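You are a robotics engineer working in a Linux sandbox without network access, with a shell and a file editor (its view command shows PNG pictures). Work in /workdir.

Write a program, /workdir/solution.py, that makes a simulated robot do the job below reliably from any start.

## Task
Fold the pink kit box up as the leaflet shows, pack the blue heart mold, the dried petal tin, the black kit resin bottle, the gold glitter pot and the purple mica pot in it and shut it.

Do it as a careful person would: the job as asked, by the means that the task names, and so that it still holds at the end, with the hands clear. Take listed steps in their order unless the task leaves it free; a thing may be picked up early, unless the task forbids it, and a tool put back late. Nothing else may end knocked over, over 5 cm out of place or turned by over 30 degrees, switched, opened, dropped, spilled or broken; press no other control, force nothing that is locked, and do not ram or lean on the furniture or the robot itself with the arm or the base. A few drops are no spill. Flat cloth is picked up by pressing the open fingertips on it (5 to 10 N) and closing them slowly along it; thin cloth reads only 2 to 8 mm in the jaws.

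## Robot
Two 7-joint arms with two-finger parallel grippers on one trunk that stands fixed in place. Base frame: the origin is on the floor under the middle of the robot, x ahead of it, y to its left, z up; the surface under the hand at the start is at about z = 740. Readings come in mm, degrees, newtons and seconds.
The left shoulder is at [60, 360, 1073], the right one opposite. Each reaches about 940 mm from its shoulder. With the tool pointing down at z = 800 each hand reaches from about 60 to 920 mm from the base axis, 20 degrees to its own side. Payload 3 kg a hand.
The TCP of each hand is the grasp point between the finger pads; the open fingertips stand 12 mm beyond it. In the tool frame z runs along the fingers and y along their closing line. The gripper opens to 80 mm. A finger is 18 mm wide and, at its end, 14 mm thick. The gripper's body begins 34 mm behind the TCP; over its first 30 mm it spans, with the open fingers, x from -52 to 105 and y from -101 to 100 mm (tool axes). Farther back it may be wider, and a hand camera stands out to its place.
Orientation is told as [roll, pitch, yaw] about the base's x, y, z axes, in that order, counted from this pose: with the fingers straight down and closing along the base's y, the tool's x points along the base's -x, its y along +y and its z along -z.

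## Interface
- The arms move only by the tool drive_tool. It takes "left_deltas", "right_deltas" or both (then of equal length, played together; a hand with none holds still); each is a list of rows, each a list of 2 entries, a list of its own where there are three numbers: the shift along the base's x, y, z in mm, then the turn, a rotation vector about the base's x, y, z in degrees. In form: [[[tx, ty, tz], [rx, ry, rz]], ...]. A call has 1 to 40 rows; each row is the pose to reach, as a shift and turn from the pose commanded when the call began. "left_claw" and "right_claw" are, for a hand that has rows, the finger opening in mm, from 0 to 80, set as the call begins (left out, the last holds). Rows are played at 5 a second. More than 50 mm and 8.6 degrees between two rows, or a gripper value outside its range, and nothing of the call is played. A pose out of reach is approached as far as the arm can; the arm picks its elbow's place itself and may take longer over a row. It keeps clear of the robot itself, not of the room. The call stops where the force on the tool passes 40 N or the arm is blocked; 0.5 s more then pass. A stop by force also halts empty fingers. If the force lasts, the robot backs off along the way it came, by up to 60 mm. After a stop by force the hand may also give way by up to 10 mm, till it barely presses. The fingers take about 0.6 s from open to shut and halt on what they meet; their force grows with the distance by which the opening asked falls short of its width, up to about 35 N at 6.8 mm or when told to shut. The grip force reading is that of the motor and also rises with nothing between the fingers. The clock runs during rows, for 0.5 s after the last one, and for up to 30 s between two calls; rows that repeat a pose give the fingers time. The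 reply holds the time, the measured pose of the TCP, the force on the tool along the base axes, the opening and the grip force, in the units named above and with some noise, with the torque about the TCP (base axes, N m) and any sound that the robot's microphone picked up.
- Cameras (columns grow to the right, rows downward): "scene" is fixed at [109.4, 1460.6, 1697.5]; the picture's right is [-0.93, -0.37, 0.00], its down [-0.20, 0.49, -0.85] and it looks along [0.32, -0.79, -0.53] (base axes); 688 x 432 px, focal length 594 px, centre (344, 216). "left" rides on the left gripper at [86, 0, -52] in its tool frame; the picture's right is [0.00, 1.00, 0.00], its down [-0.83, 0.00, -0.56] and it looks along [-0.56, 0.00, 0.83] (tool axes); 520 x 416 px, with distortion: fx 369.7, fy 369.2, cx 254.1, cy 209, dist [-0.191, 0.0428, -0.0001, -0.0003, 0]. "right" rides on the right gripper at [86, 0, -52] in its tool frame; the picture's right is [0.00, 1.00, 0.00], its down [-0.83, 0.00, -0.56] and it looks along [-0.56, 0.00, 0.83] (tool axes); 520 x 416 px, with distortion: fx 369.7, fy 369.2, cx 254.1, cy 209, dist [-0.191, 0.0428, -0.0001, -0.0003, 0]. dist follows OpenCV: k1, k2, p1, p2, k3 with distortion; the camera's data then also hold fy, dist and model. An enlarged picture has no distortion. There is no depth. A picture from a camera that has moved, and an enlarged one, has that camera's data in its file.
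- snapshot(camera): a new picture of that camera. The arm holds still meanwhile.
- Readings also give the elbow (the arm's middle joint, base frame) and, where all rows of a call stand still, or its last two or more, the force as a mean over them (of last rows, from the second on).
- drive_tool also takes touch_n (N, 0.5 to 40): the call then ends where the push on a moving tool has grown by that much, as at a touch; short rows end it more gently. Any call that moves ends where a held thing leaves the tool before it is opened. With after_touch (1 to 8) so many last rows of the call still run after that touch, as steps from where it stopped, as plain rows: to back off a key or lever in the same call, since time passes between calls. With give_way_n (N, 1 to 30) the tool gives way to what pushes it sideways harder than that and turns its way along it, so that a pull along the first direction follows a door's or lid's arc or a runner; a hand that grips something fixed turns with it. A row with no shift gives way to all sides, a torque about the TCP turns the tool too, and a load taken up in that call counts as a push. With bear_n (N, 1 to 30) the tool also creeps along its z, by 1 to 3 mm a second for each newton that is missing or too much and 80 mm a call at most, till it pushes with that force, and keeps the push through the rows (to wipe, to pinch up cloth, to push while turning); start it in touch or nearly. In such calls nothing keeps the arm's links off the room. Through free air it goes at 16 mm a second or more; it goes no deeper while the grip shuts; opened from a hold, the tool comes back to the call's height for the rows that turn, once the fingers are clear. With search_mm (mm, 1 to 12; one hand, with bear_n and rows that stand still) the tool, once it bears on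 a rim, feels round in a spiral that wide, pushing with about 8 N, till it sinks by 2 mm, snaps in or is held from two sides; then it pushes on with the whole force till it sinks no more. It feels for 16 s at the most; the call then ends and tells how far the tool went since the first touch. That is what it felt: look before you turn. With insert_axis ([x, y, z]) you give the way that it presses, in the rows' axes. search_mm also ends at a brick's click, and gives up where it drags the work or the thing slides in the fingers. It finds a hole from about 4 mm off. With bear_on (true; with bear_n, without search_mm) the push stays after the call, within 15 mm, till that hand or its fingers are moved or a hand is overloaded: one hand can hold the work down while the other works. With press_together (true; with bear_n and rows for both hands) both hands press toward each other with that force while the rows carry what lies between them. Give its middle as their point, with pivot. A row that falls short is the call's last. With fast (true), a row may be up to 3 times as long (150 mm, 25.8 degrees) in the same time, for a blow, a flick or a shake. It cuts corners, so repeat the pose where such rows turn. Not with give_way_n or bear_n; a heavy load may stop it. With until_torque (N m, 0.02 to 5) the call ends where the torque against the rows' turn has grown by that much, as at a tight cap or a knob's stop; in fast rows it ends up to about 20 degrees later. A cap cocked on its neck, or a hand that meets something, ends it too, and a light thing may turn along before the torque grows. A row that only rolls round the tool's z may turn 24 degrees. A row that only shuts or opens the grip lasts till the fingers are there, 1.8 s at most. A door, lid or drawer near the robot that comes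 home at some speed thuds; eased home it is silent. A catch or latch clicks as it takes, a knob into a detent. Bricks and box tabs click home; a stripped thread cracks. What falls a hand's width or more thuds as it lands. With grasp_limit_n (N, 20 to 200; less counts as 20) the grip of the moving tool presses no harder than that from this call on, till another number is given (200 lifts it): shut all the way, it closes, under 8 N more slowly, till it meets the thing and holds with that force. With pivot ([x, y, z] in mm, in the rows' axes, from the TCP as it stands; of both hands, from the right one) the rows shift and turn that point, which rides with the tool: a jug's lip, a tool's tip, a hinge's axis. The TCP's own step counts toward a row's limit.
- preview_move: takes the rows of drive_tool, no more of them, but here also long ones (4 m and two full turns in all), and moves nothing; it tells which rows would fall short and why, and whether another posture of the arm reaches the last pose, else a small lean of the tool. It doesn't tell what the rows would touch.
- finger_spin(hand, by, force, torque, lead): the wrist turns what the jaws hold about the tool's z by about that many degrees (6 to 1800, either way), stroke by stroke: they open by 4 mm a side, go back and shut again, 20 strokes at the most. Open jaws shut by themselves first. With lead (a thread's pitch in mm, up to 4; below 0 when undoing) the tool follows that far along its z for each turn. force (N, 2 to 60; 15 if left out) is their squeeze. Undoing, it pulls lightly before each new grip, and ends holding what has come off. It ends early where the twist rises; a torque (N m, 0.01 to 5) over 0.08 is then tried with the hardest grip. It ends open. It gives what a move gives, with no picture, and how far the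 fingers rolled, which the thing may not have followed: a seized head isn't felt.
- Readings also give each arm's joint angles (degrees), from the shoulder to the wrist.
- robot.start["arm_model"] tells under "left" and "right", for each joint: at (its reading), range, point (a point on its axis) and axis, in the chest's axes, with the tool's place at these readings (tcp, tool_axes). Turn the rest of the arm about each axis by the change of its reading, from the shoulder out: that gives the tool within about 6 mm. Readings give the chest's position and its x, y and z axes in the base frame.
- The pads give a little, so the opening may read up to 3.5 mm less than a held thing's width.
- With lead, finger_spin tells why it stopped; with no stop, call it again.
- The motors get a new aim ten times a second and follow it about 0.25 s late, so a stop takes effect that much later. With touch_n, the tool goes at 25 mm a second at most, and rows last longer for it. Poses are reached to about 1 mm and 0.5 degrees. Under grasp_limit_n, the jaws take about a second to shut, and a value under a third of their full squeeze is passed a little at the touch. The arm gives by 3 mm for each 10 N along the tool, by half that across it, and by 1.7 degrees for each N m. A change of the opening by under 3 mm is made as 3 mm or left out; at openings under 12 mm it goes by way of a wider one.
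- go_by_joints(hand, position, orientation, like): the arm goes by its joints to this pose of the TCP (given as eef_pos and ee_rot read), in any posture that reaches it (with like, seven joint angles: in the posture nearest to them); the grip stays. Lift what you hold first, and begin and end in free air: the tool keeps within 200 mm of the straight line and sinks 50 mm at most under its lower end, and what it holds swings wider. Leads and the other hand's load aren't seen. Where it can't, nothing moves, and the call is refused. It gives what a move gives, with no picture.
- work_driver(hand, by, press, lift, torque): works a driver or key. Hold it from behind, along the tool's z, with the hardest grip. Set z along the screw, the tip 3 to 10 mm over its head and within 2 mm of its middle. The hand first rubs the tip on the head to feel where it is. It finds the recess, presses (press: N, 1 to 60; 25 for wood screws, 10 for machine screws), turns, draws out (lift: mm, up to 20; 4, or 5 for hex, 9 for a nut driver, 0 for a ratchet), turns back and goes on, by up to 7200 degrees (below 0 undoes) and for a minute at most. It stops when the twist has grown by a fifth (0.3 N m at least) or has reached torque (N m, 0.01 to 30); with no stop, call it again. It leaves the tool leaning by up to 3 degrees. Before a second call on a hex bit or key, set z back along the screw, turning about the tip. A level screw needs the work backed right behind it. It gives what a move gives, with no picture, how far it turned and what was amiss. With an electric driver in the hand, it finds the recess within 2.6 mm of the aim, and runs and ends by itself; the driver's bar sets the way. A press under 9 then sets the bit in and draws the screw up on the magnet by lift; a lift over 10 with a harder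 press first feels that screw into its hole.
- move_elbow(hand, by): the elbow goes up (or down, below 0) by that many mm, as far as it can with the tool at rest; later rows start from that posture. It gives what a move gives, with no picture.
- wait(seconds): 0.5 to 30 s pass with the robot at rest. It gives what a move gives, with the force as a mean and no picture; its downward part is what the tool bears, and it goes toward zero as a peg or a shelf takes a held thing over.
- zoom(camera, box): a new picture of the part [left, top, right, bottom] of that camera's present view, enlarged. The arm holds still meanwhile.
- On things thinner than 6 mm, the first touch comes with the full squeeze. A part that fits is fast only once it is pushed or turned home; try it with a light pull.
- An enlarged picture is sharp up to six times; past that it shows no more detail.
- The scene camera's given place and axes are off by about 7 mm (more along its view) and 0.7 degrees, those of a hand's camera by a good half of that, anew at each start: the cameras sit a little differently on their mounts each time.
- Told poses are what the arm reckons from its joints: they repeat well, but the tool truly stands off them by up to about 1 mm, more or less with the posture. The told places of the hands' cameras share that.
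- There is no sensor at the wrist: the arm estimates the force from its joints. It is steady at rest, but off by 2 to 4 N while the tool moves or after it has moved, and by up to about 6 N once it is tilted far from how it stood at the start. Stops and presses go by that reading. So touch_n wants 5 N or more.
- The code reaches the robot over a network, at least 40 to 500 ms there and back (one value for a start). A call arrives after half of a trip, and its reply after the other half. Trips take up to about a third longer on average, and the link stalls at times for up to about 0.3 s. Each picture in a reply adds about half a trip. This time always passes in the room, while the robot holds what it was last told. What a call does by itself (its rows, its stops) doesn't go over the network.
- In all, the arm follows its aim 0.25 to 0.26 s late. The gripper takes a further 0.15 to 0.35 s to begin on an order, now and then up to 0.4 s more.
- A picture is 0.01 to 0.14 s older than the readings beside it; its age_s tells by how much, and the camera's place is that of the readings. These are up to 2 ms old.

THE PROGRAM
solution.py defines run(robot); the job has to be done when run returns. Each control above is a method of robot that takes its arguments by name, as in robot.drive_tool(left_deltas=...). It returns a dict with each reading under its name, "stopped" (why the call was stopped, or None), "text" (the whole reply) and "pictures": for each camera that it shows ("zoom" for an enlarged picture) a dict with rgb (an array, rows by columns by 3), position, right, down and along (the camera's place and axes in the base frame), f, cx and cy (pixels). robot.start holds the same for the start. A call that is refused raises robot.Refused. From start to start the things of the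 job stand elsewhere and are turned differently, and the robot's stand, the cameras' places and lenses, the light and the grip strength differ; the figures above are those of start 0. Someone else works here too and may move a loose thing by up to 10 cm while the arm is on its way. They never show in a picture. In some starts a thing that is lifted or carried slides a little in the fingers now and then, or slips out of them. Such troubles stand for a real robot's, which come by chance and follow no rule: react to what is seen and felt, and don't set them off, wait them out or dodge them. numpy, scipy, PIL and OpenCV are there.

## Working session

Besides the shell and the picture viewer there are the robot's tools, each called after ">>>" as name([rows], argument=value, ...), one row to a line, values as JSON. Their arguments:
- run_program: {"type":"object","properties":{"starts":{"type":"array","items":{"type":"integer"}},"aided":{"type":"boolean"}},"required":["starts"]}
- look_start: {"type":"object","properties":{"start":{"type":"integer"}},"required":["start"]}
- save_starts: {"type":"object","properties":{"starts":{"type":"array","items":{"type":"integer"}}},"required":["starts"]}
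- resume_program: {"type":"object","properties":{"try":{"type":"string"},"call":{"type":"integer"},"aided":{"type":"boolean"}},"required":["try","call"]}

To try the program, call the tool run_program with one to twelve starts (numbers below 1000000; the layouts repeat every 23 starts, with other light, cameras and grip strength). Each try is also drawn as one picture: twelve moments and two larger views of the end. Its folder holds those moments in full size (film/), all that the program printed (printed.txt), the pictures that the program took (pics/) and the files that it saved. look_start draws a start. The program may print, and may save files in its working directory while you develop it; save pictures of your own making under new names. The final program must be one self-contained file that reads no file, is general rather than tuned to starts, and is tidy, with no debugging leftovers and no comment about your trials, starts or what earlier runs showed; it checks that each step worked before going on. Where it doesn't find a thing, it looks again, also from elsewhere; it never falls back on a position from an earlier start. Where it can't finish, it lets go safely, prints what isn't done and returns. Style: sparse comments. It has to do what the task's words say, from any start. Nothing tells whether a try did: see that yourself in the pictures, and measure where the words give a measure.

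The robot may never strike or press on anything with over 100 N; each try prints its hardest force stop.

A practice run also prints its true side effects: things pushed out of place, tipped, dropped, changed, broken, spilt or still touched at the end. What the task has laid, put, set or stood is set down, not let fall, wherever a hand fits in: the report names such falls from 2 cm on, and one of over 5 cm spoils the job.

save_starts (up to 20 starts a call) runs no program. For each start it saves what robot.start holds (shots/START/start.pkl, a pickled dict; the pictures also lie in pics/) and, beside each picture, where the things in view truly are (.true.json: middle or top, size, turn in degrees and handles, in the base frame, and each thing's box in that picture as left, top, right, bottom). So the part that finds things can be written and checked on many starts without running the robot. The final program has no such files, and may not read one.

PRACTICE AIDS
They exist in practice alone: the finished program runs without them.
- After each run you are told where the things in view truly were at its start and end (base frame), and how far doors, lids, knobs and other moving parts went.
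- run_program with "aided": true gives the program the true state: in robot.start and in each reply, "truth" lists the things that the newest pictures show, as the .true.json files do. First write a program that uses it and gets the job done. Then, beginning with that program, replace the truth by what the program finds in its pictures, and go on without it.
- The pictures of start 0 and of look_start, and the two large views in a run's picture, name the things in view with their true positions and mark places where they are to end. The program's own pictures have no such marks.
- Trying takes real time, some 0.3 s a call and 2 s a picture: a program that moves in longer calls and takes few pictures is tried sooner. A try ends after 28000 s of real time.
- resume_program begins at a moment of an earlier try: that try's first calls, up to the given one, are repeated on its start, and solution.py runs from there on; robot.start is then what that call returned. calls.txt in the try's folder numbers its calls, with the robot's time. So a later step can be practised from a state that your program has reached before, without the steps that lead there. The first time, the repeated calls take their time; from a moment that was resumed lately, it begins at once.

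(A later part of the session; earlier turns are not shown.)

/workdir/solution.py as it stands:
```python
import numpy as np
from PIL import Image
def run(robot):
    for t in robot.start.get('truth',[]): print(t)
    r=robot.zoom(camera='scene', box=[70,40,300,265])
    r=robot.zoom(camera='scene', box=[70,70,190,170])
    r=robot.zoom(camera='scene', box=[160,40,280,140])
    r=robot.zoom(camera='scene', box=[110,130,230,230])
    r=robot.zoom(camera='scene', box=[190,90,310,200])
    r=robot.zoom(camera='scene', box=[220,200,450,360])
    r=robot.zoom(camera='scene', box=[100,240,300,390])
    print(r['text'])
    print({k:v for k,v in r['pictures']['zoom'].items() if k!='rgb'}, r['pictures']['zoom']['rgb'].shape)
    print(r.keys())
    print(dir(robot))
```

>>> run_program(starts=[1], aided=true)

```text
start 1: the program ran to its end; ended at 3 s after 7 calls; force stops 0; side effects: none; picture: runs/002_start1/film.png
truly, at the start (base frame, mm): pink kit box middle [666.0, 219.0, 741.0], turned -22.0 degrees; blue heart mold middle [776.0, -189.0, 757.0], turned -96.0 degrees; pink kit box inside top [667.0, 221.0, 743.0], turned -22.0 degrees; dried petal tin middle [646.0, -187.0, 757.0], turned -88.0 degrees; black kit resin bottle middle [772.0, -104.0, 758.0], turned -87.0 degrees; gold glitter pot middle [682.0, -102.0, 759.0], turned -81.0 degrees; purple mica pot middle [597.0, -107.0, 759.0], turned -99.0 degrees; kit goods board middle [687.0, -145.0, 744.0], turned -91.0 degrees; pink kit box front wall middle [623.0, 114.0, 741.0], turned to -0.0 degrees (shut 90.0, open 0.0); pink kit box left side middle [557.0, 264.0, 741.0], turned to 0.0 degrees (shut 90.0, open 0.0); pink kit box wall top middle [612.0, 87.0, 741.0], turned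 to -0.0 degrees (shut 90.0, open 0.0); pink kit box left front ear middle [514.0, 160.0, 741.0], turned to -0.0 degrees (shut 90.0, open 0.0); pink kit box right side middle [776.0, 174.0, 741.0], turned to 0.0 degrees (shut 90.0, open 0.0); pink kit box inner wall middle [601.0, 59.0, 741.0], turned to -0.0 degrees (shut 90.0, open 0.0); pink kit box back wall middle [709.0, 324.0, 741.0], turned to -0.0 degrees (shut 90.0, open 0.0); pink kit box right front ear middle [733.0, 70.0, 741.0], turned to -0.0 degrees (shut 90.0, open 0.0)
truly, at the end (base frame, mm): pink kit box middle [666.0, 219.0, 741.0], turned -22.0 degrees; blue heart mold middle [776.0, -189.0, 757.0], turned -96.0 degrees; pink kit box inside top [667.0, 221.0, 743.0], turned -22.0 degrees; dried petal tin middle [646.0, -187.0, 757.0], turned -88.0 degrees; black kit resin bottle middle [772.0, -104.0, 758.0], turned -87.0 degrees; gold glitter pot middle [682.0, -102.0, 759.0], turned -81.0 degrees; purple mica pot middle [597.0, -107.0, 759.0], turned -99.0 degrees; kit goods board middle [687.0, -145.0, 744.0], turned -91.0 degrees; pink kit box front wall middle [623.0, 114.0, 741.0], turned to -0.0 degrees (shut 90.0, open 0.0); pink kit box left side middle [557.0, 264.0, 741.0], turned to 0.0 degrees (shut 90.0, open 0.0); pink kit box wall top middle [612.0, 87.0, 741.0], turned to -0.0 degrees (shut 90.0, open 0.0); pink kit box left front ear middle [514.0, 160.0, 741.0], turned to -0.0 degrees (shut 90.0, open 0.0); pink kit box right side middle [776.0, 174.0, 741.0], turned to 0.0 degrees (shut 90.0, open 0.0); pink kit box inner wall middle [601.0, 59.0, 741.0], turned to -0.0 degrees (shut 90.0, open 0.0); pink kit box back wall middle [709.0, 324.0, 741.0], turned to -0.0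 degrees (shut 90.0, open 0.0); pink kit box right front ear middle [733.0, 70.0, 741.0], turned to -0.0 degrees (shut 90.0, open 0.0)
truly, parts that move: pink kit box front wall turns from 90 (shut) to 0 (open) degrees: -0 at the start, -0 to -0 on the way, -0 at the end; pink kit box left side turns from 90 (shut) to 0 (open) degrees: 0 at the start, 0 to 0 on the way, 0 at the end; pink kit box wall top turns from 90 (shut) to 0 (open) degrees: -0 at the start, -0 to -0 on the way, -0 at the end; pink kit box left front ear turns from 90 (shut) to 0 (open) degrees: -0 at the start, -0 to -0 on the way, -0 at the end; pink kit box right side turns from 90 (shut) to 0 (open) degrees: 0 at the start, 0 to 0 on the way, 0 at the end; pink kit box inner wall turns from 90 (shut) to 0 (open) degrees: -0 at the start, -0 to -0 on the way, -0 at the end; pink kit box back wall turns from 90 (shut) to 0 (open) degrees: -0 at the start, -0 to -0 on the way, -0 at the end; pink kit box right front ear turns from 90 (shut) to 0 (open) degrees: -0 at the start, -0 to -0 on the way, -0 at the end
 'yaw': -91.0, 'tilt': 0, 'foot_top_z': [740.0, 748.0]}
{'name': 'pink kit box front wall', 'centre': [623.0, 114.0, 741.0], 'moves': 'turns', 'axis': [-0.93, 0.38, 0.0], 'pivot': [633.0, 139.0, 741.0], 'now': -0.0, 'shut_open': [90.0, 0.0]}
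{'name': 'pink kit box left side', 'centre': [557.0, 264.0, 741.0], 'moves': 'turns', 'axis': [0.38, 0.93, 0.0], 'pivot': [582.0, 254.0, 741.0], 'now': 0.0, 'shut_open': [90.0, 0.0]}
{'name': 'pink kit box wall top', 'centre': [612.0, 87.0, 741.0], 'moves': 'turns', 'axis': [-0.93, 0.38, 0.0], 'pivot': [613.0, 90.0, 741.0], 'now': -0.0, 'shut_open': [90.0, 0.0]}
{'name': 'pink kit box left front ear', 'centre': [514.0, 160.0, 741.0], 'handles': [[516.0, 135.0, 741.0]], 'moves': 'turns', 'axis': [-0.93, 0.38, 0.0], 'pivot': [525.0, 187.0, 741.0], 'now': -0.0, 'shut_open': [90.0, 0.0]}
{'name': 'pink kit box right side', 'centre': [776.0, 174.0, 741.0], 'moves': 'turns', 'axis': [-0.38, -0.93, 0.0], 'pivot': [751.0, 184.0, 741.0], 'now': 0.0, 'shut_open': [90.0, 0.0]}
{'name': 'pink kit box inner wall', 'centre': [601.0, 59.0, 741.0], 'handles': [[594.0, 43.0, 741.0]], 'moves': 'turns', 'axis': [-0.93, 0.38, 0.0], 'pivot': [611.0, 84.0, 741.0], 'now': -0.0, 'shut_open': [90.0, 0.0]}
{'name': 'pink kit box back wall', 'centre': [709.0, 324.0, 741.0], 'moves': 'turns', 'axis': [0.93, -0.38, 0.0], 'pivot': [699.0, 299.0, 741.0], 'now': -0.0, 'shut_open': [90.0, 0.0]}
{'name': 'pink kit box right front ear', 'centre': [733.0, 70.0, 741.0], 'handles': [[720.0, 51.0, 741.0]], 'moves': 'turns', 'axis': [-0.93, 0.38, 0.0], 'pivot': [745.0, 97.0, 741.0], 'now': -0.0, 'shut_open': [90.0, 0.0]}
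2.88 times; it has an f, cx and cy of its own
{'position': array([ 128.3,  769.7, 1400. ]), 'right': array([-0.7532, -0.6578,  0.    ]), 'down': array([-0.3681,  0.4214, -0.8288]), 'along': array([ 0.5452, -0.6242, -0.5596]), 'f': 1670.4, 'cx': 758.7, 'cy': -69.1, 'age_s': 0.034} (432, 688, 3)
dict_keys(['stopped', 'text', '2.88 times; it has an f, cx and cy of its own', 'truth', 'pictures'])
['Refused', '__class__', '__delattr__', '__dict__', '__dir__', '__doc__', '__eq__', '__firstlineno__', '__format__', '__ge__', '__getattr__', '__getattribute__', '__getstate__', '__gt__', '__hash__', '__init__', '__init_subclass__', '__le__', '__lt__', '__module__', '__ne__', '__new__', '__reduce__', '__reduce_ex__', '__repr__', '__setattr__', '__sizeof__', '__static_attributes__', '__str__', '__subclasshook__', '__weakref__', '_answer', '_n', 'start']
```

```bash
cd /workdir; ls -R runs/002_start1; cat runs/002_start1/calls.txt; head -c 3000 runs/002_start1/printed.txt
```

```text
runs/002_start1:
calls.txt
film
film.png
pics
printed.txt
solution.py

runs/002_start1/film:
00_0s.png
01_0s.png
02_0s.png
03_0s.png
04_0s.png
05_0s.png
06_3s.png
07_3s.png
08_3s.png
09_3s.png
10_3s.png
11_3s.png

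runs/002_start1/pics:
000_left.json
000_left.png
000_right.json
000_right.png
000_scene.json
000_scene.png
001_zoom.json
001_zoom.png
002_zoom.json
002_zoom.png
003_zoom.json
003_zoom.png
004_zoom.json
004_zoom.png
005_zoom.json
005_zoom.png
006_zoom.json
006_zoom.png
007_zoom.json
007_zoom.png
1 0.2 s zoom
2 0.7 s zoom
3 1.1 s zoom
4 1.5 s zoom
5 1.9 s zoom
6 2.3 s zoom
7 2.8 s zoom
{'name': 'pink kit box', 'centre': [666.0, 219.0, 741.0], 'size': [183.0, 173.0, 3.0], 'yaw': -22.0, 'tilt': 0, 'foot_top_z': [740.0, 743.0]}
{'name': 'blue heart mold', 'centre': [776.0, -189.0, 757.0], 'size': [48.0, 48.0, 18.0], 'yaw': -96.0, 'tilt': 0, 'foot_top_z': [748.0, 766.0]}
{'name': 'pink kit box inside', 'top': [667.0, 221.0, 743.0], 'size': [156.0, 136.0], 'yaw': -22.0}
{'name': 'dried petal tin', 'centre': [646.0, -187.0, 757.0], 'size': [40.0, 62.0, 18.0], 'yaw': -88.0, 'tilt': 0, 'foot_top_z': [748.0, 766.0]}
{'name': 'black kit resin bottle', 'centre': [772.0, -104.0, 758.0], 'size': [30.0, 72.0, 20.0], 'yaw': -87.0, 'tilt': 0, 'foot_top_z': [748.0, 768.0]}
{'name': 'gold glitter pot', 'centre': [682.0, -102.0, 759.0], 'size': [40.0, 40.0, 22.0], 'yaw': -81.0, 'tilt': 0, 'foot_top_z': [748.0, 770.0]}
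{'name': 'purple mica pot', 'centre': [597.0, -107.0, 759.0], 'size': [40.0, 40.0, 22.0], 'yaw': -99.0, 'tilt': 0, 'foot_top_z': [748.0, 770.0]}
{'name': 'kit goods board', 'centre': [687.0, -145.0, 744.0], 'size': [180.0, 280.0, 8.0], 'yaw': -91.0, 'tilt': 0, 'foot_top_z': [740.0, 748.0]}
{'name': 'pink kit box front wall', 'centre': [623.0, 114.0, 741.0], 'moves': 'turns', 'axis': [-0.93, 0.38, 0.0], 'pivot': [633.0, 139.0, 741.0], 'now': -0.0, 'shut_open': [90.0, 0.0]}
{'name': 'pink kit box left side', 'centre': [557.0, 264.0, 741.0], 'moves': 'turns', 'axis': [0.38, 0.93, 0.0], 'pivot': [582.0, 254.0, 741.0], 'now': 0.0, 'shut_open': [90.0, 0.0]}
{'name': 'pink kit box wall top', 'centre': [612.0, 87.0, 741.0], 'moves': 'turns', 'axis': [-0.93, 0.38, 0.0], 'pivot': [613.0, 90.0, 741.0], 'now': -0.0, 'shut_open': [90.0, 0.0]}
{'name': 'pink kit box left front ear', 'centre': [514.0, 160.0, 741.0], 'handles': [[516.0, 135.0, 741.0]], 'moves': 'turns', 'axis': [-0.93, 0.38, 0.0], 'pivot': [525.0, 187.0, 741.0], 'now': -0.0, 'shut_open': [90.0, 0.0]}
{'name': 'pink kit box right side', 'centre': [776.0, 174.0, 741.0], 'moves': 'turns', 'axis': [-0.38, -0.93, 0.0], 'pivot': [751.0, 184.0, 741.0], 'now': 0.0, 'shut_open': [90.0, 0.0]}
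{'name': 'pink kit box inner wall', 'centre': [601.0, 59.0, 741.0], 'handles': [[594.0, 43.0, 741.0]], 'moves': 'turns', 'axis': [-0.93, 0.38, 0.0], 'pivot': [611.0, 84.0, 741.0], 'now': -0.0, 'shut_open': [90.0, 0.0]}
{'name': 'pink kit box back wall', 'centre': [709.0, 324.0, 741.0], 'moves': 'turns', 'axis': [0.93, -0.38, 0.0], 'pivot': [699.0, 299.0, 741.0], 'now': -0.0, 'shut_open': [90.0, 0.0]}
{'name': 'pink kit box right front ear', 'centre': [733.0, 70.0, 741.0], 'handles': [[720.0, 51.0, 741.0]], 'moves': 'turns', 'axis': [-0.93, 0.38, 0.0], 'pivot': [745.0, 97.0, 741.0], 'now': -0.0, 'shut_open': [90.0, 0.0]}
2.88 times; it has an f, cx and cy of its own
{'position': array([ 128.3,  769.7, 1400. ]), 'right': array([-0.7532, -0.6578,  0.    ]), 'down': array([-0.3681,  0.4214, -0.8288]), 'along': array([ 0.5452, -0.6242, -0.5596]), 'f': 1670.4, 'cx': 758.7, 'cy': -69.1, 'age_s': 0.034} (432, 6
```

```bash
cd /workdir; cat > mont.py <<'E'
import sys
from PIL import Image
out=sys.argv[1]; cols=int(sys.argv[2]); fs=sys.argv[3:]
ims=[Image.open(f).convert('RGB') for f in fs]
W=max(i.size[0] for i in ims);H=max(i.size[1] for i in ims)
rows=(len(ims)+cols-1)//cols
M=Image.new('RGB',(W*cols,H*rows))
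for i,im in enumerate(ims): M.paste(im,((i%cols)*W,(i//cols)*H))
M.save(out)
E
python3 mont.py pics/a.png 2 runs/002_start1/pics/00[2-5]_zoom.png;python3 mont.py pics/b.png 2 runs/002_start1/pics/00[167]_zoom.png
```

```text
(no output)
```

View /workdir/pics/a.png

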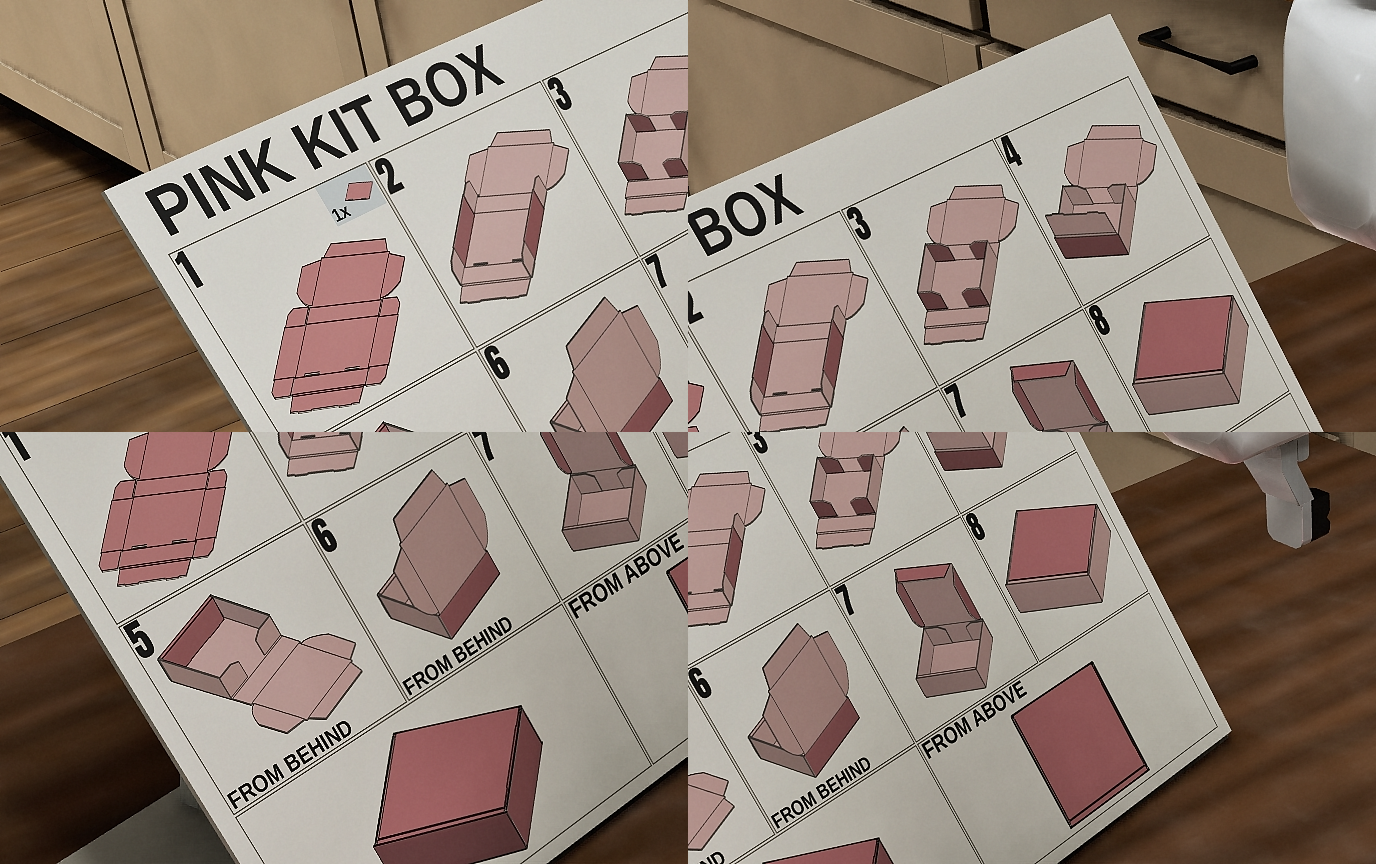

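View /workdir/pics/b.png

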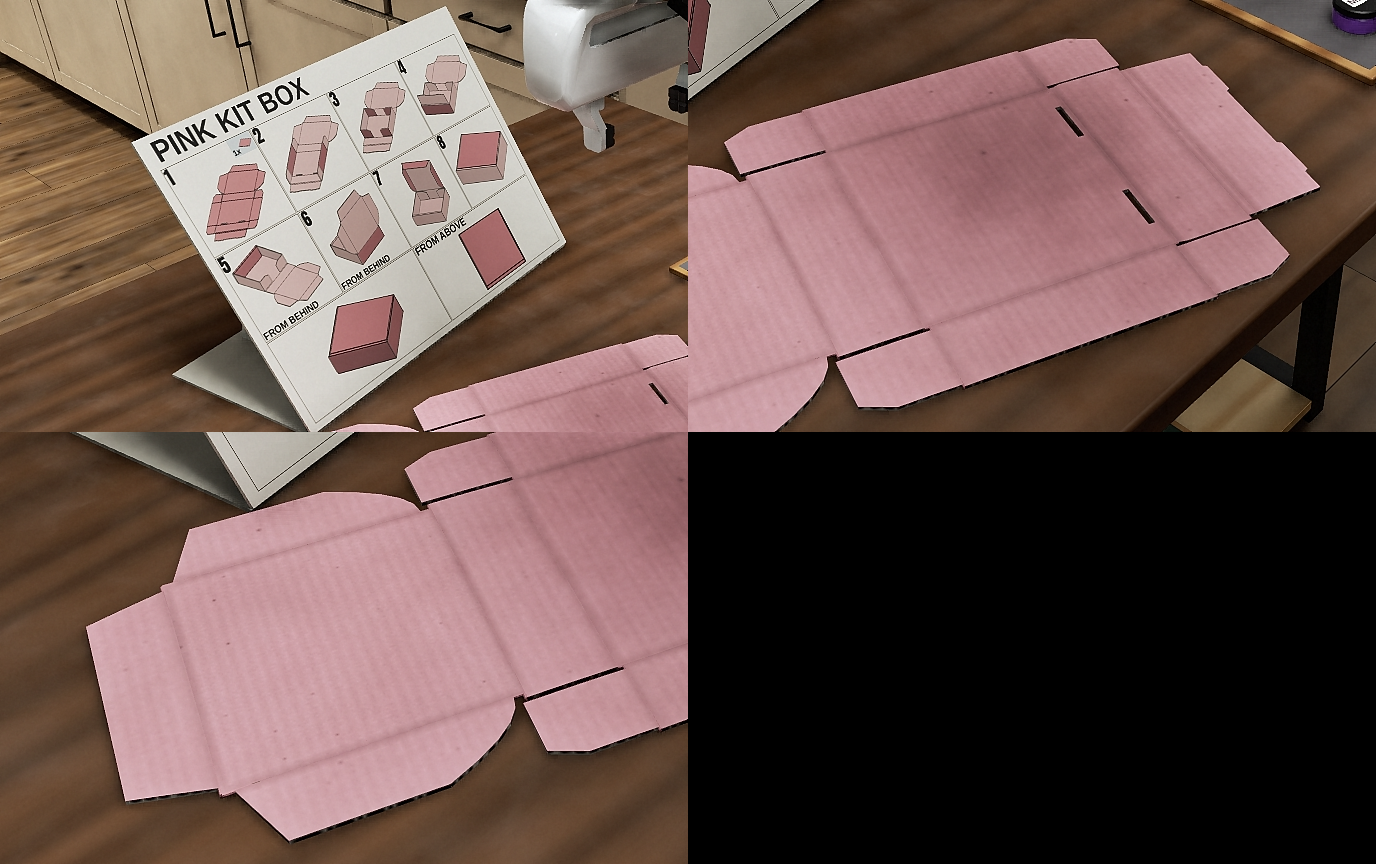

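```bash
cd /workdir; cat > t2.py <<'E'
import pickle, json, glob, numpy as np, collections
D=collections.defaultdict(list)
for i in range(20):
    t=json.load(open(f'shots/{i}/pics/000_scene.true.json'))['things']
    b=[x for x in t if x['name']=='pink kit box'][0]
    c=np.array(b['centre']); a=np.radians(b['yaw'])
    R=np.array([[np.cos(a),-np.sin(a),0],[np.sin(a),np.cos(a),0],[0,0,1]])
    for th in t:
        if 'pivot' in th:
            h=th.get('handles',[[np.nan]*3])[0]
            D[th['name']].append(np.r_[(np.array(th['centre'])-c)@R,(np.array(th['pivot'])-c)@R,np.array(th['axis'])@R,(np.array(h)-c)@R,th['shut_open']])
np.set_printoptions(suppress=True,linewidth=200,precision=1)
for k,v in D.items(): print(k.ljust(32),len(v),np.mean(v,0))
E
python3 t2.py; python3 -c "import mujoco" ; which gcc g++ cc; python3 -c "import matplotlib"; python3 -V
```

```text
pink kit box back wall           20 [  0.1 113.4   0.    0.   86.8   0.    1.   -0.    0.    nan   nan   nan  90.    0. ]
pink kit box right back ear      7 [117.9 112.6   0.  118.8  83.4   0.    1.    0.    0.  113.7 135.7   0.   90.    0. ]
pink kit box right side          14 [118.4   0.1   0.   91.7   0.1   0.   -0.   -1.    0.    nan   nan   nan  90.    0. ]
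pink kit box lid                 7 [ -0.4 221.4   0.   -0.2 139.7   0.    1.    0.    0.    nan   nan   nan  90.    0. ]
pink kit box left back ear       19 [-118.   112.5    0.  -118.8   83.2    0.     1.    -0.     0.  -107.4  135.4    0.    90.     0. ]
pink kit box left side           20 [-118.3    0.1    0.   -91.4    0.2    0.     0.     1.     0.     nan    nan    nan   90.     0. ]
pink kit box right lid wing      1 [106. 225.   0.  86. 222.   0.   0.  -1.   0. 123. 237.   0.  90.   0.]
pink kit box inner wall          11 [  -0.1 -172.6    0.    -0.  -146.2    0.    -1.     0.     0.    -0.3 -190.5    0.    90.     0. ]
pink kit box front wall          18 [   0.  -113.1    0.     0.1  -86.4    0.    -1.     0.     0.     nan    nan    nan   90.     0. ]
pink kit box wall top            16 [   0.2 -143.1    0.     0.  -139.4    0.    -1.     0.     0.     nan    nan    nan   90.     0. ]
pink kit box left front ear      19 [-117.9 -112.4    0.  -118.7  -83.     0.    -1.     0.     0.  -107.4 -135.1    0.    90.     0. ]
pink kit box right front ear     5 [ 117.9 -112.6    0.   118.7  -83.2    0.    -1.     0.     0.   113.6 -135.2    0.    90.     0. ]
pink kit box left lid wing       9 [-107.7  224.6    0.   -87.   221.5    0.     0.     1.     0.  -124.   237.2    0.    90.     0. ]
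Python 3.13.15which: no gcc in (/usr/local/sbin:/usr/local/bin:/usr/sbin:/usr/bin:/sbin:/bin)
which: no g++ in (/usr/local/sbin:/usr/local/bin:/usr/sbin:/usr/bin:/sbin:/bin)
which: no cc in (/usr/local/sbin:/usr/local/bin:/usr/sbin:/usr/bin:/sbin:/bin)
Traceback (most recent call last):
  File "<string>", line 1, in <module>
    import matplotlib
ModuleNotFoundError: No module named 'matplotlib'
```

View /workdir/runs/002_start1/film.png

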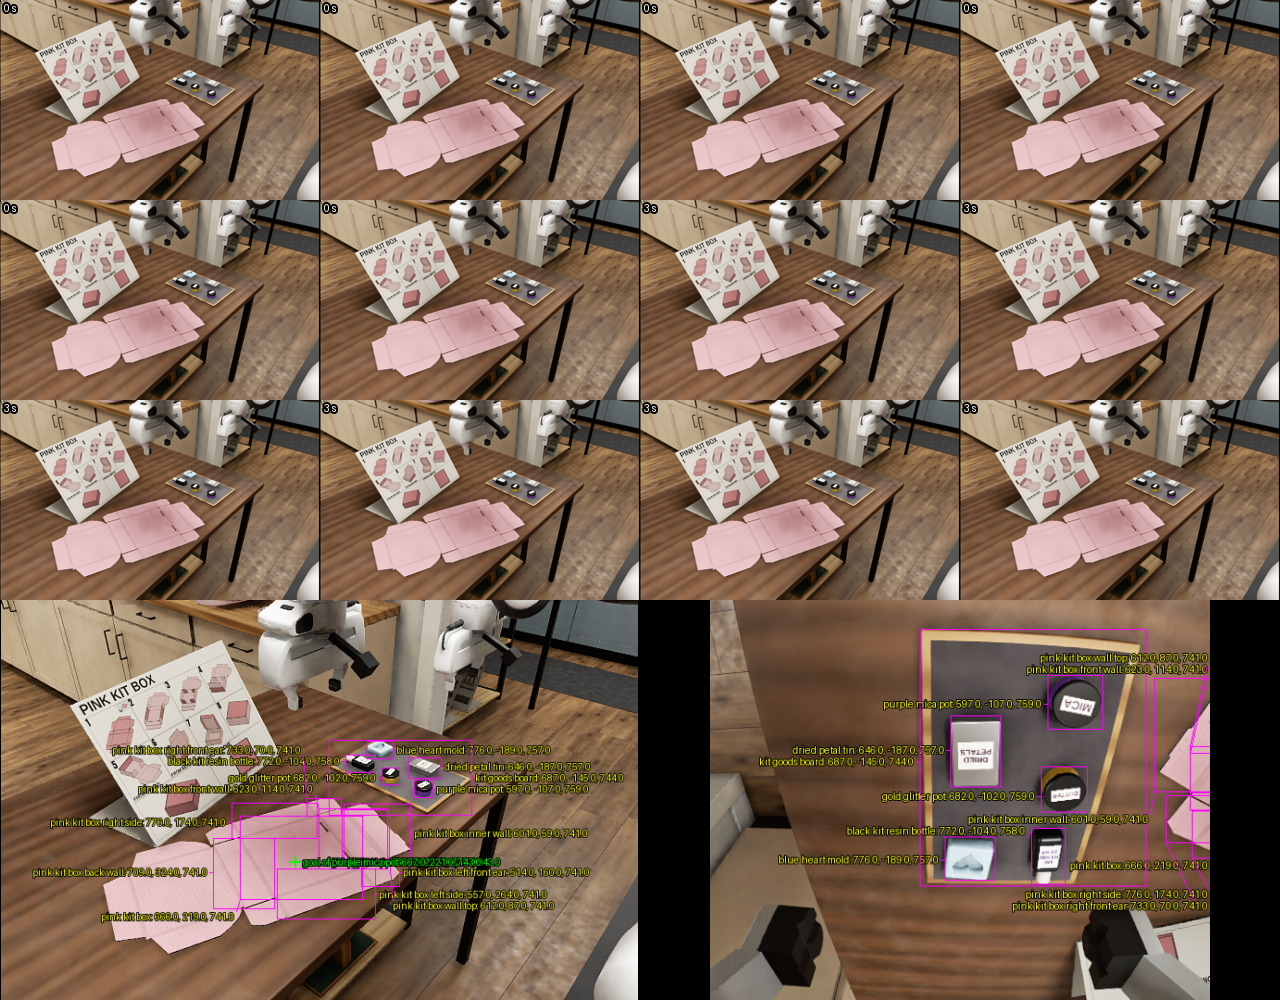

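```bash
mkdir -p /workdir/dev; cd /workdir; cat > dev/lib.py <<'E'
import numpy as np, cv2, time
from scipy.spatial.transform import Rotation as Rot, Slerp
np.set_printoptions(suppress=True,linewidth=200,precision=1)
R0=np.diag([-1.,1,-1])
def rpy(r,p,y): return Rot.from_euler('xyz',[r,p,y],degrees=True).as_matrix()@R0
def rot(axis,deg):
    a=np.array(axis,float); return Rot.from_rotvec(a/np.linalg.norm(a)*np.radians(deg)).as_matrix()
def rv(R): return np.degrees(Rot.from_matrix(R).as_rotvec())
X,Y,Z=np.eye(3)
def V(*a): return np.array(a,float)
class Bot:
    def __init__(s,robot):
        s.r=robot; s.last=robot.start; s.cmd={}; s.truth={}
        s.take(robot.start)
        for h in ('left','right'): s.sync(h)
    def take(s,r):
        if 'left_eef_pos' in r: s.last=r
        for t in r.get('truth',[]) or []: s.truth[t['name'].replace('pink kit box ','')]=t
        return r
    def pose(s,h): return np.array(s.last[h+'_eef_pos'],float), rpy(*s.last[h+'_ee_rot'])
    def F(s,h): return np.array(s.last[h+'_wrist_force'],float)
    def sync(s,h): s.cmd[h]=s.pose(h)
    def go(s,left=None,right=None,lc=None,rc=None,step=30,ang=7,hold=0,**kw):
        paths={}
        for h,w in (('left',left),('right',right)):
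            if w is not None: paths[h]=[s.cmd[h]]+(w if isinstance(w,list) else [w])
            elif (lc if h=='left' else rc) is not None: paths[h]=[s.cmd[h]]*2
        n=max(len(p) for p in paths.values())
        for h in paths: paths[h]+= [paths[h][-1]]*(n-len(paths[h]))
        rows={h:[] for h in paths}
        for i in range(1,n):
            k=1
            for h,p in paths.items():
                k=max(k,int(np.ceil(np.linalg.norm(p[i][0]-p[i-1][0])/step-1e-6)),int(np.ceil(np.linalg.norm(rv(p[i][1]@p[i-1][1].T))/ang-1e-6)))
            for h,p in paths.items():
                w=rv(p[i][1]@p[i-1][1].T)
                for j in range(1,k+1):
                    rows[h].append((p[i-1][0]+(p[i][0]-p[i-1][0])*j/k,Rot.from_rotvec(np.radians(w)*j/k).as_matrix()@p[i-1][1]))
        for h in rows: rows[h]+=[rows[h][-1]]*hold
        N=len(next(iter(rows.values())))
        for a in range(0,N,40):
            args=dict(kw)
            for h in rows:
                p0,Rc=s.cmd[h]
                args[h+'_deltas']=[[list(map(float,p-p0)),list(map(float,rv(R@Rc.T)))] for p,R in rows[h][a:a+40]]
                c=lc if h=='left' else rc
                if c is not None: args[h+'_claw']=float(c)
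            r=s.take(s.r.drive_tool(**args))
            for h in rows: s.cmd[h]=rows[h][a:a+40][-1]
            if r['stopped']:
                print('   stopped:',r['stopped'])
                for h in rows: s.sync(h)
                break
        return r
    def show(s,tag=''):
        print(tag,' '.join(f"{h[0]}:{s.pose(h)[0]} {np.array(s.last[h+'_ee_rot'])} F{s.F(h)} w{s.last[h+'_width']}" for h in ('left','right')))
    def angles(s):
        return {k:t['now'] for k,t in s.truth.items() if 'now' in t}
E
cat > dev/mk.sh <<'E'
#!/bin/bash
cd /workdir; cat dev/lib.py "$@" > solution.py; python3 -m py_compile solution.py
E
chmod +x dev/mk.sh
cat > dev/e1.py <<'E'
def run(robot):
    b=Bot(robot)
    c=V(*b.truth['pink kit box']['centre'])
    t0=time.time()
    r=b.go(left=(c+V(-90,40,330),rpy(0,0,0)),right=(V(560,-250,950),rpy(0,0,0)))
    print(r['text']); print(r.keys(), list(r['pictures'].keys()), time.time()-t0)
    for dy in (-110,40,190):
        r=b.go(left=(c+V(60,dy,170),rpy(0,34,0)))
        b.show(); print(list(r['pictures'].keys()))
        r=robot.snapshot(camera='left')
        print(r['text'])
    r=b.go(left=(V(640,350,900),rpy(0,0,0)),lc=0)
    r=robot.zoom(camera='scene',box=[280,60,400,180])
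    b.show()
E
dev/mk.sh dev/e1.py
```

```text
(no output)
```

>>> run_program(starts=[0], aided=true)

```text
start 0: the program ran to its end; ended at 9 s after 9 calls; force stops 0; side effects: none; picture: runs/003_start0/film.png
truly, at the start (base frame, mm): pink kit box middle [615.0, 173.0, 741.0], turned 0.0 degrees; blue heart mold middle [748.0, -193.0, 757.0], turned -93.0 degrees; pink kit box inside top [614.0, 175.0, 743.0], turned 0.0 degrees; dried petal tin middle [618.0, -197.0, 757.0], turned -85.0 degrees; black kit resin bottle middle [740.0, -108.0, 758.0], turned -84.0 degrees; gold glitter pot middle [650.0, -111.0, 759.0], turned -78.0 degrees; purple mica pot middle [566.0, -120.0, 759.0], turned -96.0 degrees; kit goods board middle [657.0, -153.0, 744.0], turned -88.0 degrees; pink kit box back wall middle [614.0, 286.0, 741.0], turned to -0.0 degrees (shut 90.0, open 0.0); pink kit box right back ear middle [732.0, 286.0, 741.0], turned to 0.0 degrees (shut 90.0, open 0.0); pink kit box right side middle [733.0, 173.0, 741.0], turned to 0.0 degrees (shut 90.0, open 0.0); pink kit box lid middle [614.0, 394.0, 741.0], turned to 0.0 degrees (shut 90.0, open 0.0); pink kit box left back ear middle [496.0, 285.0, 741.0], turned to 0.0 degrees (shut 90.0, open 0.0); pink kit box left side middle [496.0, 173.0, 741.0], turned to -0.0 degrees (shut 90.0, open 0.0); pink kit box right lid wing middle [721.0, 398.0, 741.0], turned to 0.0 degrees (shut 90.0, open 0.0); pink kit box inner wall middle [615.0, 0.0, 741.0], turned to -0.0 degrees (shut 90.0, open 0.0)
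truly, at the end (base frame, mm): pink kit box middle [615.0, 173.0, 741.0], turned 0.0 degrees; blue heart mold middle [748.0, -193.0, 757.0], turned -93.0 degrees; pink kit box inside top [614.0, 175.0, 743.0], turned 0.0 degrees; dried petal tin middle [618.0, -197.0, 757.0], turned -85.0 degrees; black kit resin bottle middle [740.0, -108.0, 758.0], turned -84.0 degrees; gold glitter pot middle [650.0, -111.0, 759.0], turned -78.0 degrees; purple mica pot middle [566.0, -120.0, 759.0], turned -96.0 degrees; pink kit box lid middle [614.0, 394.0, 741.0], turned to 0.0 degrees (shut 90.0, open 0.0); pink kit box back wall middle [614.0, 286.0, 741.0], turned to -0.0 degrees (shut 90.0, open 0.0); pink kit box right lid wing middle [721.0, 398.0, 741.0], turned to 0.0 degrees (shut 90.0, open 0.0); pink kit box right back ear middle [732.0, 286.0, 741.0], turned to 0.0 degrees (shut 90.0, open 0.0); pink kit box left lid wing middle [506.0, 397.0, 741.0], turned to 0.0 degrees (shut 90.0, open 0.0); pink kit box lid flap middle [613.0, 498.0, 741.0], turned to 0.0 degrees (shut 90.0, open 0.0); pink kit box left back ear middle [496.0, 285.0, 741.0], turned to 0.0 degrees (shut 90.0, open 0.0); kit goods board middle [657.0, -153.0, 744.0], turned -88.0 degrees; pink kit box right side middle [733.0, 173.0, 741.0], turned to 0.0 degrees (shut 90.0, open 0.0)
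truly, parts that move: pink kit box back wall turns from 90 (shut) to 0 (open) degrees: -0 at the start, -0 to -0 on the way, -0 at the end; pink kit box right back ear turns from 90 (shut) to 0 (open) degrees: 0 at the start, 0 to 0 on the way, 0 at the end; pink kit box right side turns from 90 (shut) to 0 (open) degrees: 0 at the start, 0 to 0 on the way, 0 at the end; pink kit box lid turns from 90 (shut) to 0 (open) degrees: 0 at the start, 0 to 0 on the way, 0 at the end; pink kit box left back ear turns from 90 (shut) to 0 (open) degrees: 0 at the start, 0 to 0 on the way, 0 at the end; pink kit box left side turns from 90 (shut) to 0 (open) degrees: -0 at the start, -0 to -0 on the way, -0 at the end; pink kit box right lid wing turns from 90 (shut) to 0 (open) degrees: 0 at the start, 0 to 0 on the way, 0 at the end; pink kit box inner wall turns from 90 (shut) to 0 (open) degrees: -0 at the start, -0 to -0 on the way, -0 at the end
time_s: 1.6
left_eef_pos: [525.4, 213.3, 1070.2]
left_ee_rot: [0.0, -0.1, 0.0]
left_wrist_force: [0.4, 0.1, 0.4]
left_torque: [0.0, 0.25, 0.01]
left_width: 79.9
left_gripper_force: 0.1
left_joint angles: [9.5, -10.2, 7.7, 130.2, 1.6, 59.8, 16.3]
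left_elbow: [82.0, 345.0, 1397.8]
right_eef_pos: [560.0, -249.6, 950.2]
right_ee_rot: [0.0, 0.0, 0.0]
right_wrist_force: [1.3, -0.8, 0.1]
right_torque: [0.13, 0.04, 0.04]
right_width: 79.9
right_gripper_force: 0.0
right_joint angles: [7.4, 3.7, 5.1, 133.6, -0.5, 42.7, 12.8]
right_elbow: [161.0, -339.9, 1383.0]
left joints allow a turn about the tool's z of: [230.0, -100.0]
right joints allow a turn about the tool's z of: [100.0, -220.0]
chest position: [0.2, 0.0, 1073.0]
chest axes: [[1.0, 0.0001, -0.0002], [-0.0001, 1.0, 0.0], [0.0002, 0.0, 1.0]]
dict_keys(['stopped', 'text', 'time_s', 'left_eef_pos', 'left_ee_rot', 'left_wrist_force', 'left_torque', 'left_width', 'left_gripper_force', 'left_joint angles', 'left_elbow', 'right_eef_pos', 'right_ee_rot', 'right_wrist_force', 'right_torque', 'right_width', 'right_gripper_force', 'right_joint angles', 'right_elbow', "left joints allow a turn about the tool's z of", "right joints allow a turn about the tool's z of", 'chest position', 'chest axes', 'truth', 'pictures']) [] 1.0648386478424072
 l:[675.   62.6 911.6] [ 0.  33.8  0. ] F[-0.5 -1.   2.4] w79.9 r:[ 559.6 -249.7  950.8] [ 0.  -0.1  0. ] F[ 0.3 -0.6 -1.5] w79.9
[]
taken
 l:[674.6 212.8 911.3] [-0.2 34.  -0.1] F[-1.1 -1.4  1.9] w79.9 r:[ 559.8 -249.9  950.6] [0. 0. 0.] F[ 0.  -0.2 -0.3] w79.9
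[]
taken
 l:[675.1 363.3 911.2] [-0.2 34.  -0.1] F[0.6 0.5 1.3] w79.9 r:[ 559.7 -250.   950.5] [0. 0. 0.] F[ 0.2 -0.2 -0.1] w79.9
[]
taken
 l:[640.5 349.9 900.4] [-0.2  0.2 -0.2] F[-0.5 -1.7  0.8] w0.0 r:[ 559.9 -249.9  950.4] [0. 0. 0.] F[ 0.2  0.2 -0.2] w79.9
```

```bash
cd /workdir; ls runs/003_start0/pics; python3 mont.py pics/a.png 2 runs/003_start0/pics/00[1-9]*.png; cat runs/003_start0/calls.txt
```

```text
000_left.json
000_left.png
000_right.json
000_right.png
000_scene.json
000_scene.png
003_left.json
003_left.png
006_left.json
006_left.png
008_left.json
008_left.png
010_zoom.json
010_zoom.png
1 1.6 s drive_tool
2 4.1 s drive_tool
3 4.1 s snapshot
4 5.7 s drive_tool
5 5.8 s snapshot
6 7.5 s drive_tool
7 7.6 s snapshot
8 9.2 s drive_tool
9 9.2 s zoom
```

View /workdir/pics/a.png

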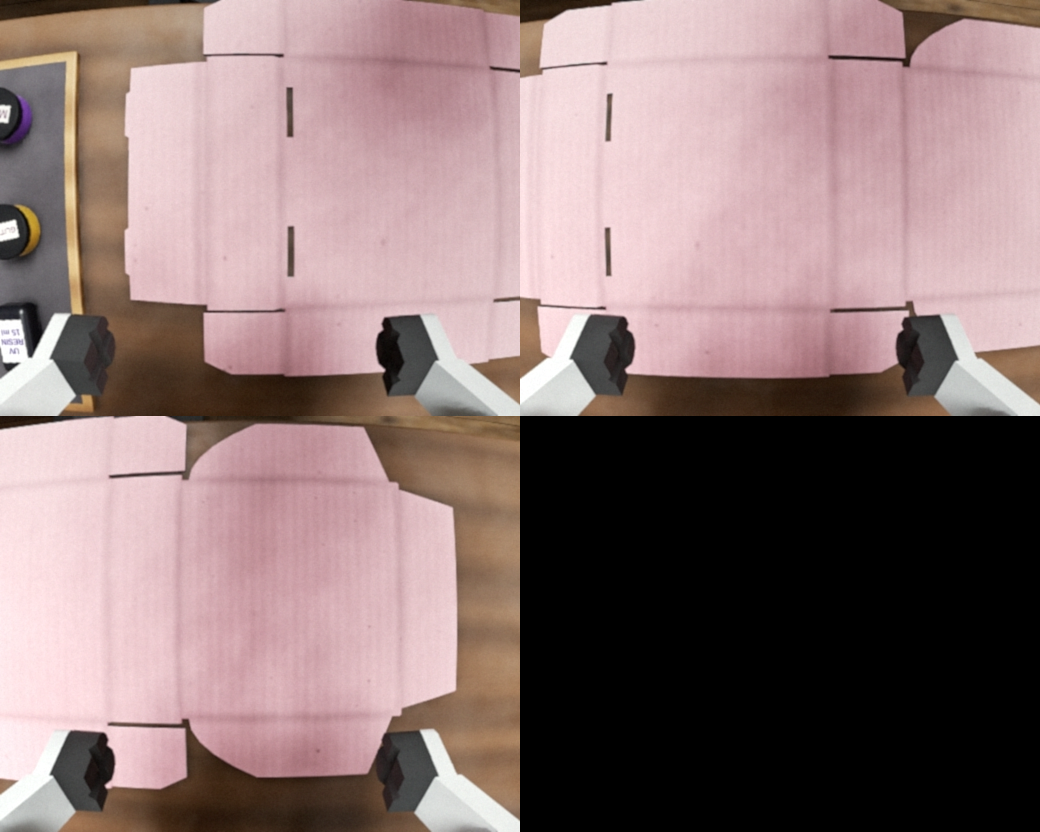

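```bash
cd /workdir; cat > dev/vis.py <<'E'
import numpy as np, cv2, json
from PIL import Image
def load(f):
    c=json.load(open(f.replace('.png','.json')))
    for k in ('position','right','down','along'): c[k]=np.array(c[k],float)
    c['rgb']=np.array(Image.open(f).convert('RGB')); return c
def project(c,P):
    d=np.asarray(P,float)-c['position']; z=d@c['along']; x=d@c['right']/z; y=d@c['down']/z
    if 'dist' in c:
        k1,k2,p1,p2,k3=c['dist']; r2=x*x+y*y; s=1+k1*r2+k2*r2*r2+k3*r2**3
        x,y=x*s+2*p1*x*y+p2*(r2+2*x*x),y*s+p1*(r2+2*y*y)+2*p2*x*y
    return np.stack([c['cx']+c['f']*x,c['cy']+c.get('fy',c['f'])*y],-1)
def ortho(c,o,ex,ey,xr,yr,res):
    xs=np.arange(xr[0],xr[1],res); ys=np.arange(yr[1],yr[0],-res)
    P=np.array(o,float)+xs[None,:,None]*np.array(ex,float)+ys[:,None,None]*np.array(ey,float)
    uv=(project(c,P)-0.5).astype(np.float32)
    return cv2.remap(c['rgb'],uv[...,0],uv[...,1],cv2.INTER_CUBIC)
def grid(im,xr,yr,res,step=10):
    o=im.copy()
    for x in range(int(np.ceil(xr[0]/step))*step,int(xr[1]),step):
        u=int(round((x-xr[0])/res)); cv2.line(o,(u,0),(u,im.shape[0]),(0,0,255) if x%50==0 else (0,120,0),1)
    for y in range(int(np.ceil(yr[0]/step))*step,int(yr[1]),step):
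        v=int(round((yr[1]-y)/res)); cv2.line(o,(0,v),(im.shape[1],v),(0,0,255) if y%50==0 else (0,120,0),1)
    o=cv2.addWeighted(o,0.3,im,0.7,0)
    for x in range(int(np.ceil(xr[0]/50))*50,int(xr[1]),50): cv2.putText(o,str(x),(int((x-xr[0])/res),12),0,0.45,(255,255,0),1)
    for y in range(int(np.ceil(yr[0]/50))*50,int(yr[1]),50): cv2.putText(o,str(y),(0,int((yr[1]-y)/res)),0,0.45,(255,255,0),1)
    return o
E
cat > t3.py <<'E'
import sys; sys.path.insert(0,'dev')
from vis import *
xr=(-160,160)
ims=[]
for f,yr in (('008',(60,370)),('003',(-215,-50))):
    c=load(f'runs/003_start0/pics/{f}_left.png')
    ims.append(grid(ortho(c,[614.5,173,743],[1,0,0],[0,1,0],xr,yr,0.33),xr,yr,0.33))
Image.fromarray(np.vstack(ims)).save('pics/a.png')
E
python3 t3.py
```

```text
(no output)
```

View /workdir/pics/a.png

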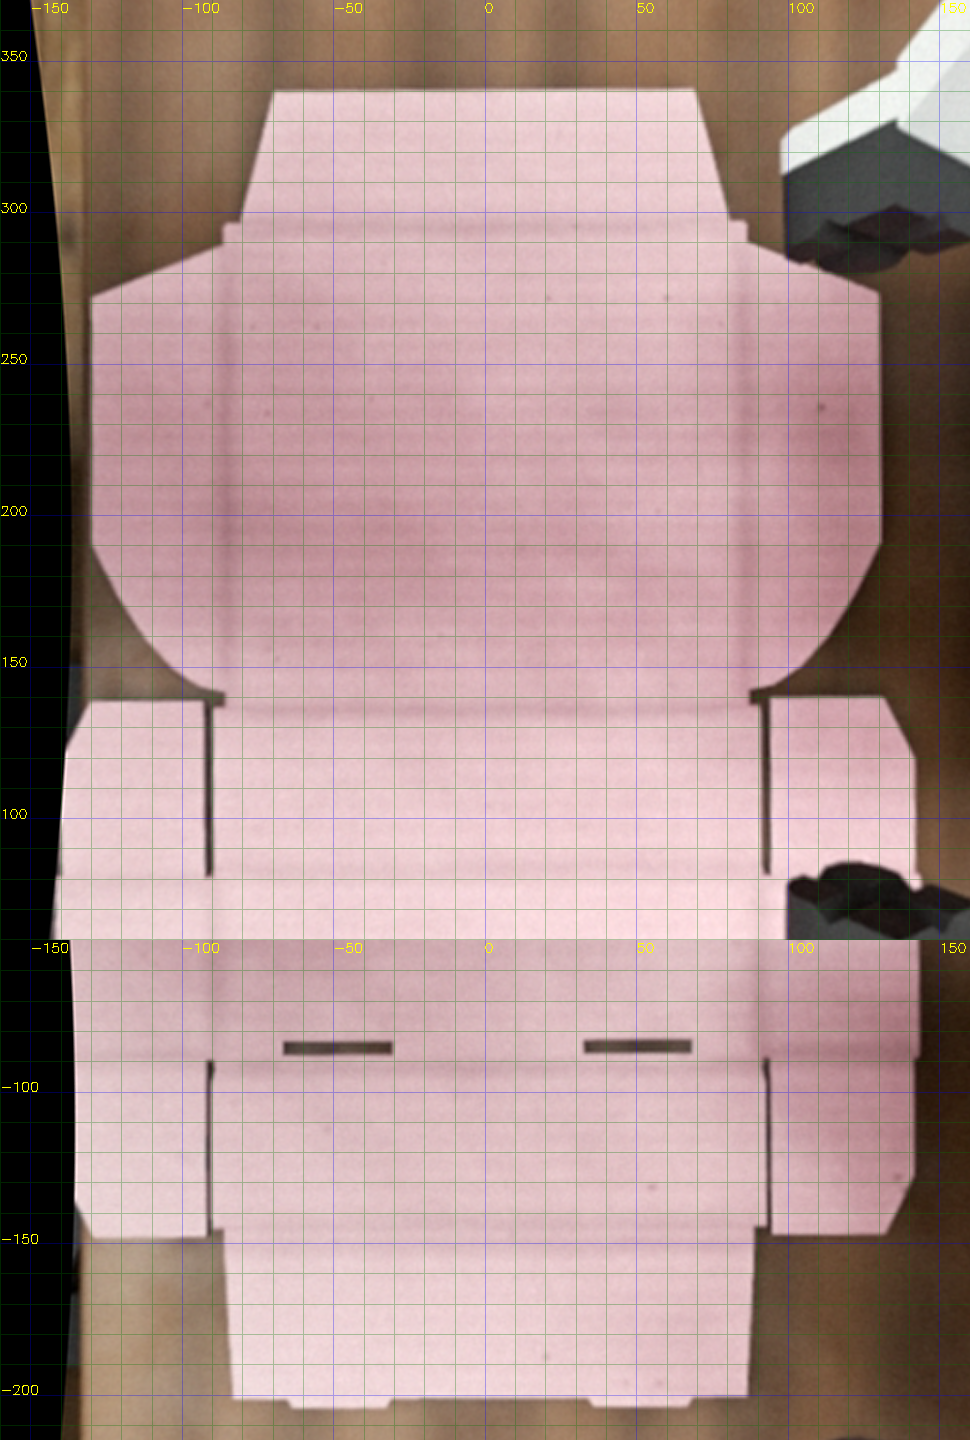

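View /workdir/runs/003_start0/pics/010_zoom.png

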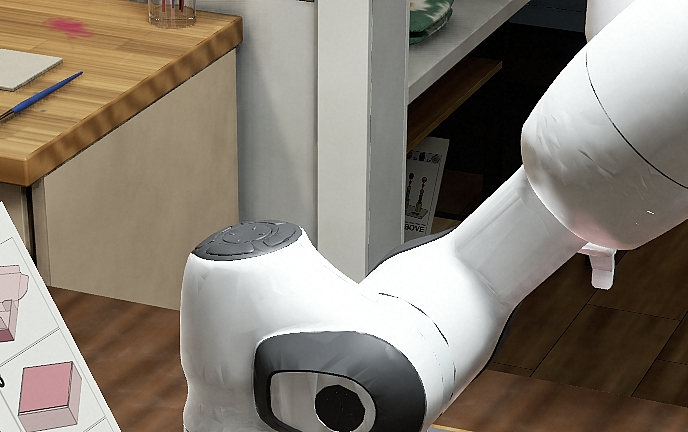

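```bash
cd /workdir; cat >> dev/lib.py <<'E'
def project(c,P):
    d=np.asarray(P,float)-c['position']; z=d@c['along']; x=d@c['right']/z; y=d@c['down']/z
    if 'dist' in c:
        k1,k2,p1,p2,k3=c['dist']; r2=x*x+y*y; s=1+k1*r2+k2*r2*r2+k3*r2**3
        x,y=x*s+2*p1*x*y+p2*(r2+2*x*x),y*s+p1*(r2+2*y*y)+2*p2*x*y
    return np.stack([c['cx']+c['f']*x,c['cy']+c.get('fy',c['f'])*y],-1)
def peek(b,P,size=150):
    c=b.r.start['pictures'].get('scene') or b.scene
    u=project(c,P); h=size*c['f']/np.linalg.norm(P-c['position'])
    return b.take(b.r.zoom(camera='scene',box=[int(max(0,u[0]-h*1.3)),int(max(0,u[1]-h*.82)),int(min(688,u[0]+h*1.3)),int(min(432,u[1]+h*.82))]))
E
cat > dev/e1.py <<'E'
def run(robot):
    b=Bot(robot)
    c=robot.start['pictures']['scene']
    P=V(560,480,1020)
    al=P-c['position']; al/=np.linalg.norm(al)
    ri=np.cross(al,Z); ri/=np.linalg.norm(ri); dn=np.cross(al,ri)
    Ra=np.stack([ri,np.cross(dn,ri),dn],1)
    Rb=np.stack([-al,np.cross(dn,-al),dn],1)
    Rc=np.stack([al,np.cross(dn,al),dn],1)
    for R,w in ((Ra,0),(Rc,0),(Rc,60)):
        b.go(left=(P,R),lc=w,hold=3); b.show()
        print(b.pose('left'))
        peek(b,P-20*dn,55)
        peek(b,P-90*dn,170)
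E
dev/mk.sh dev/e1.py
```

```text
(no output)
```

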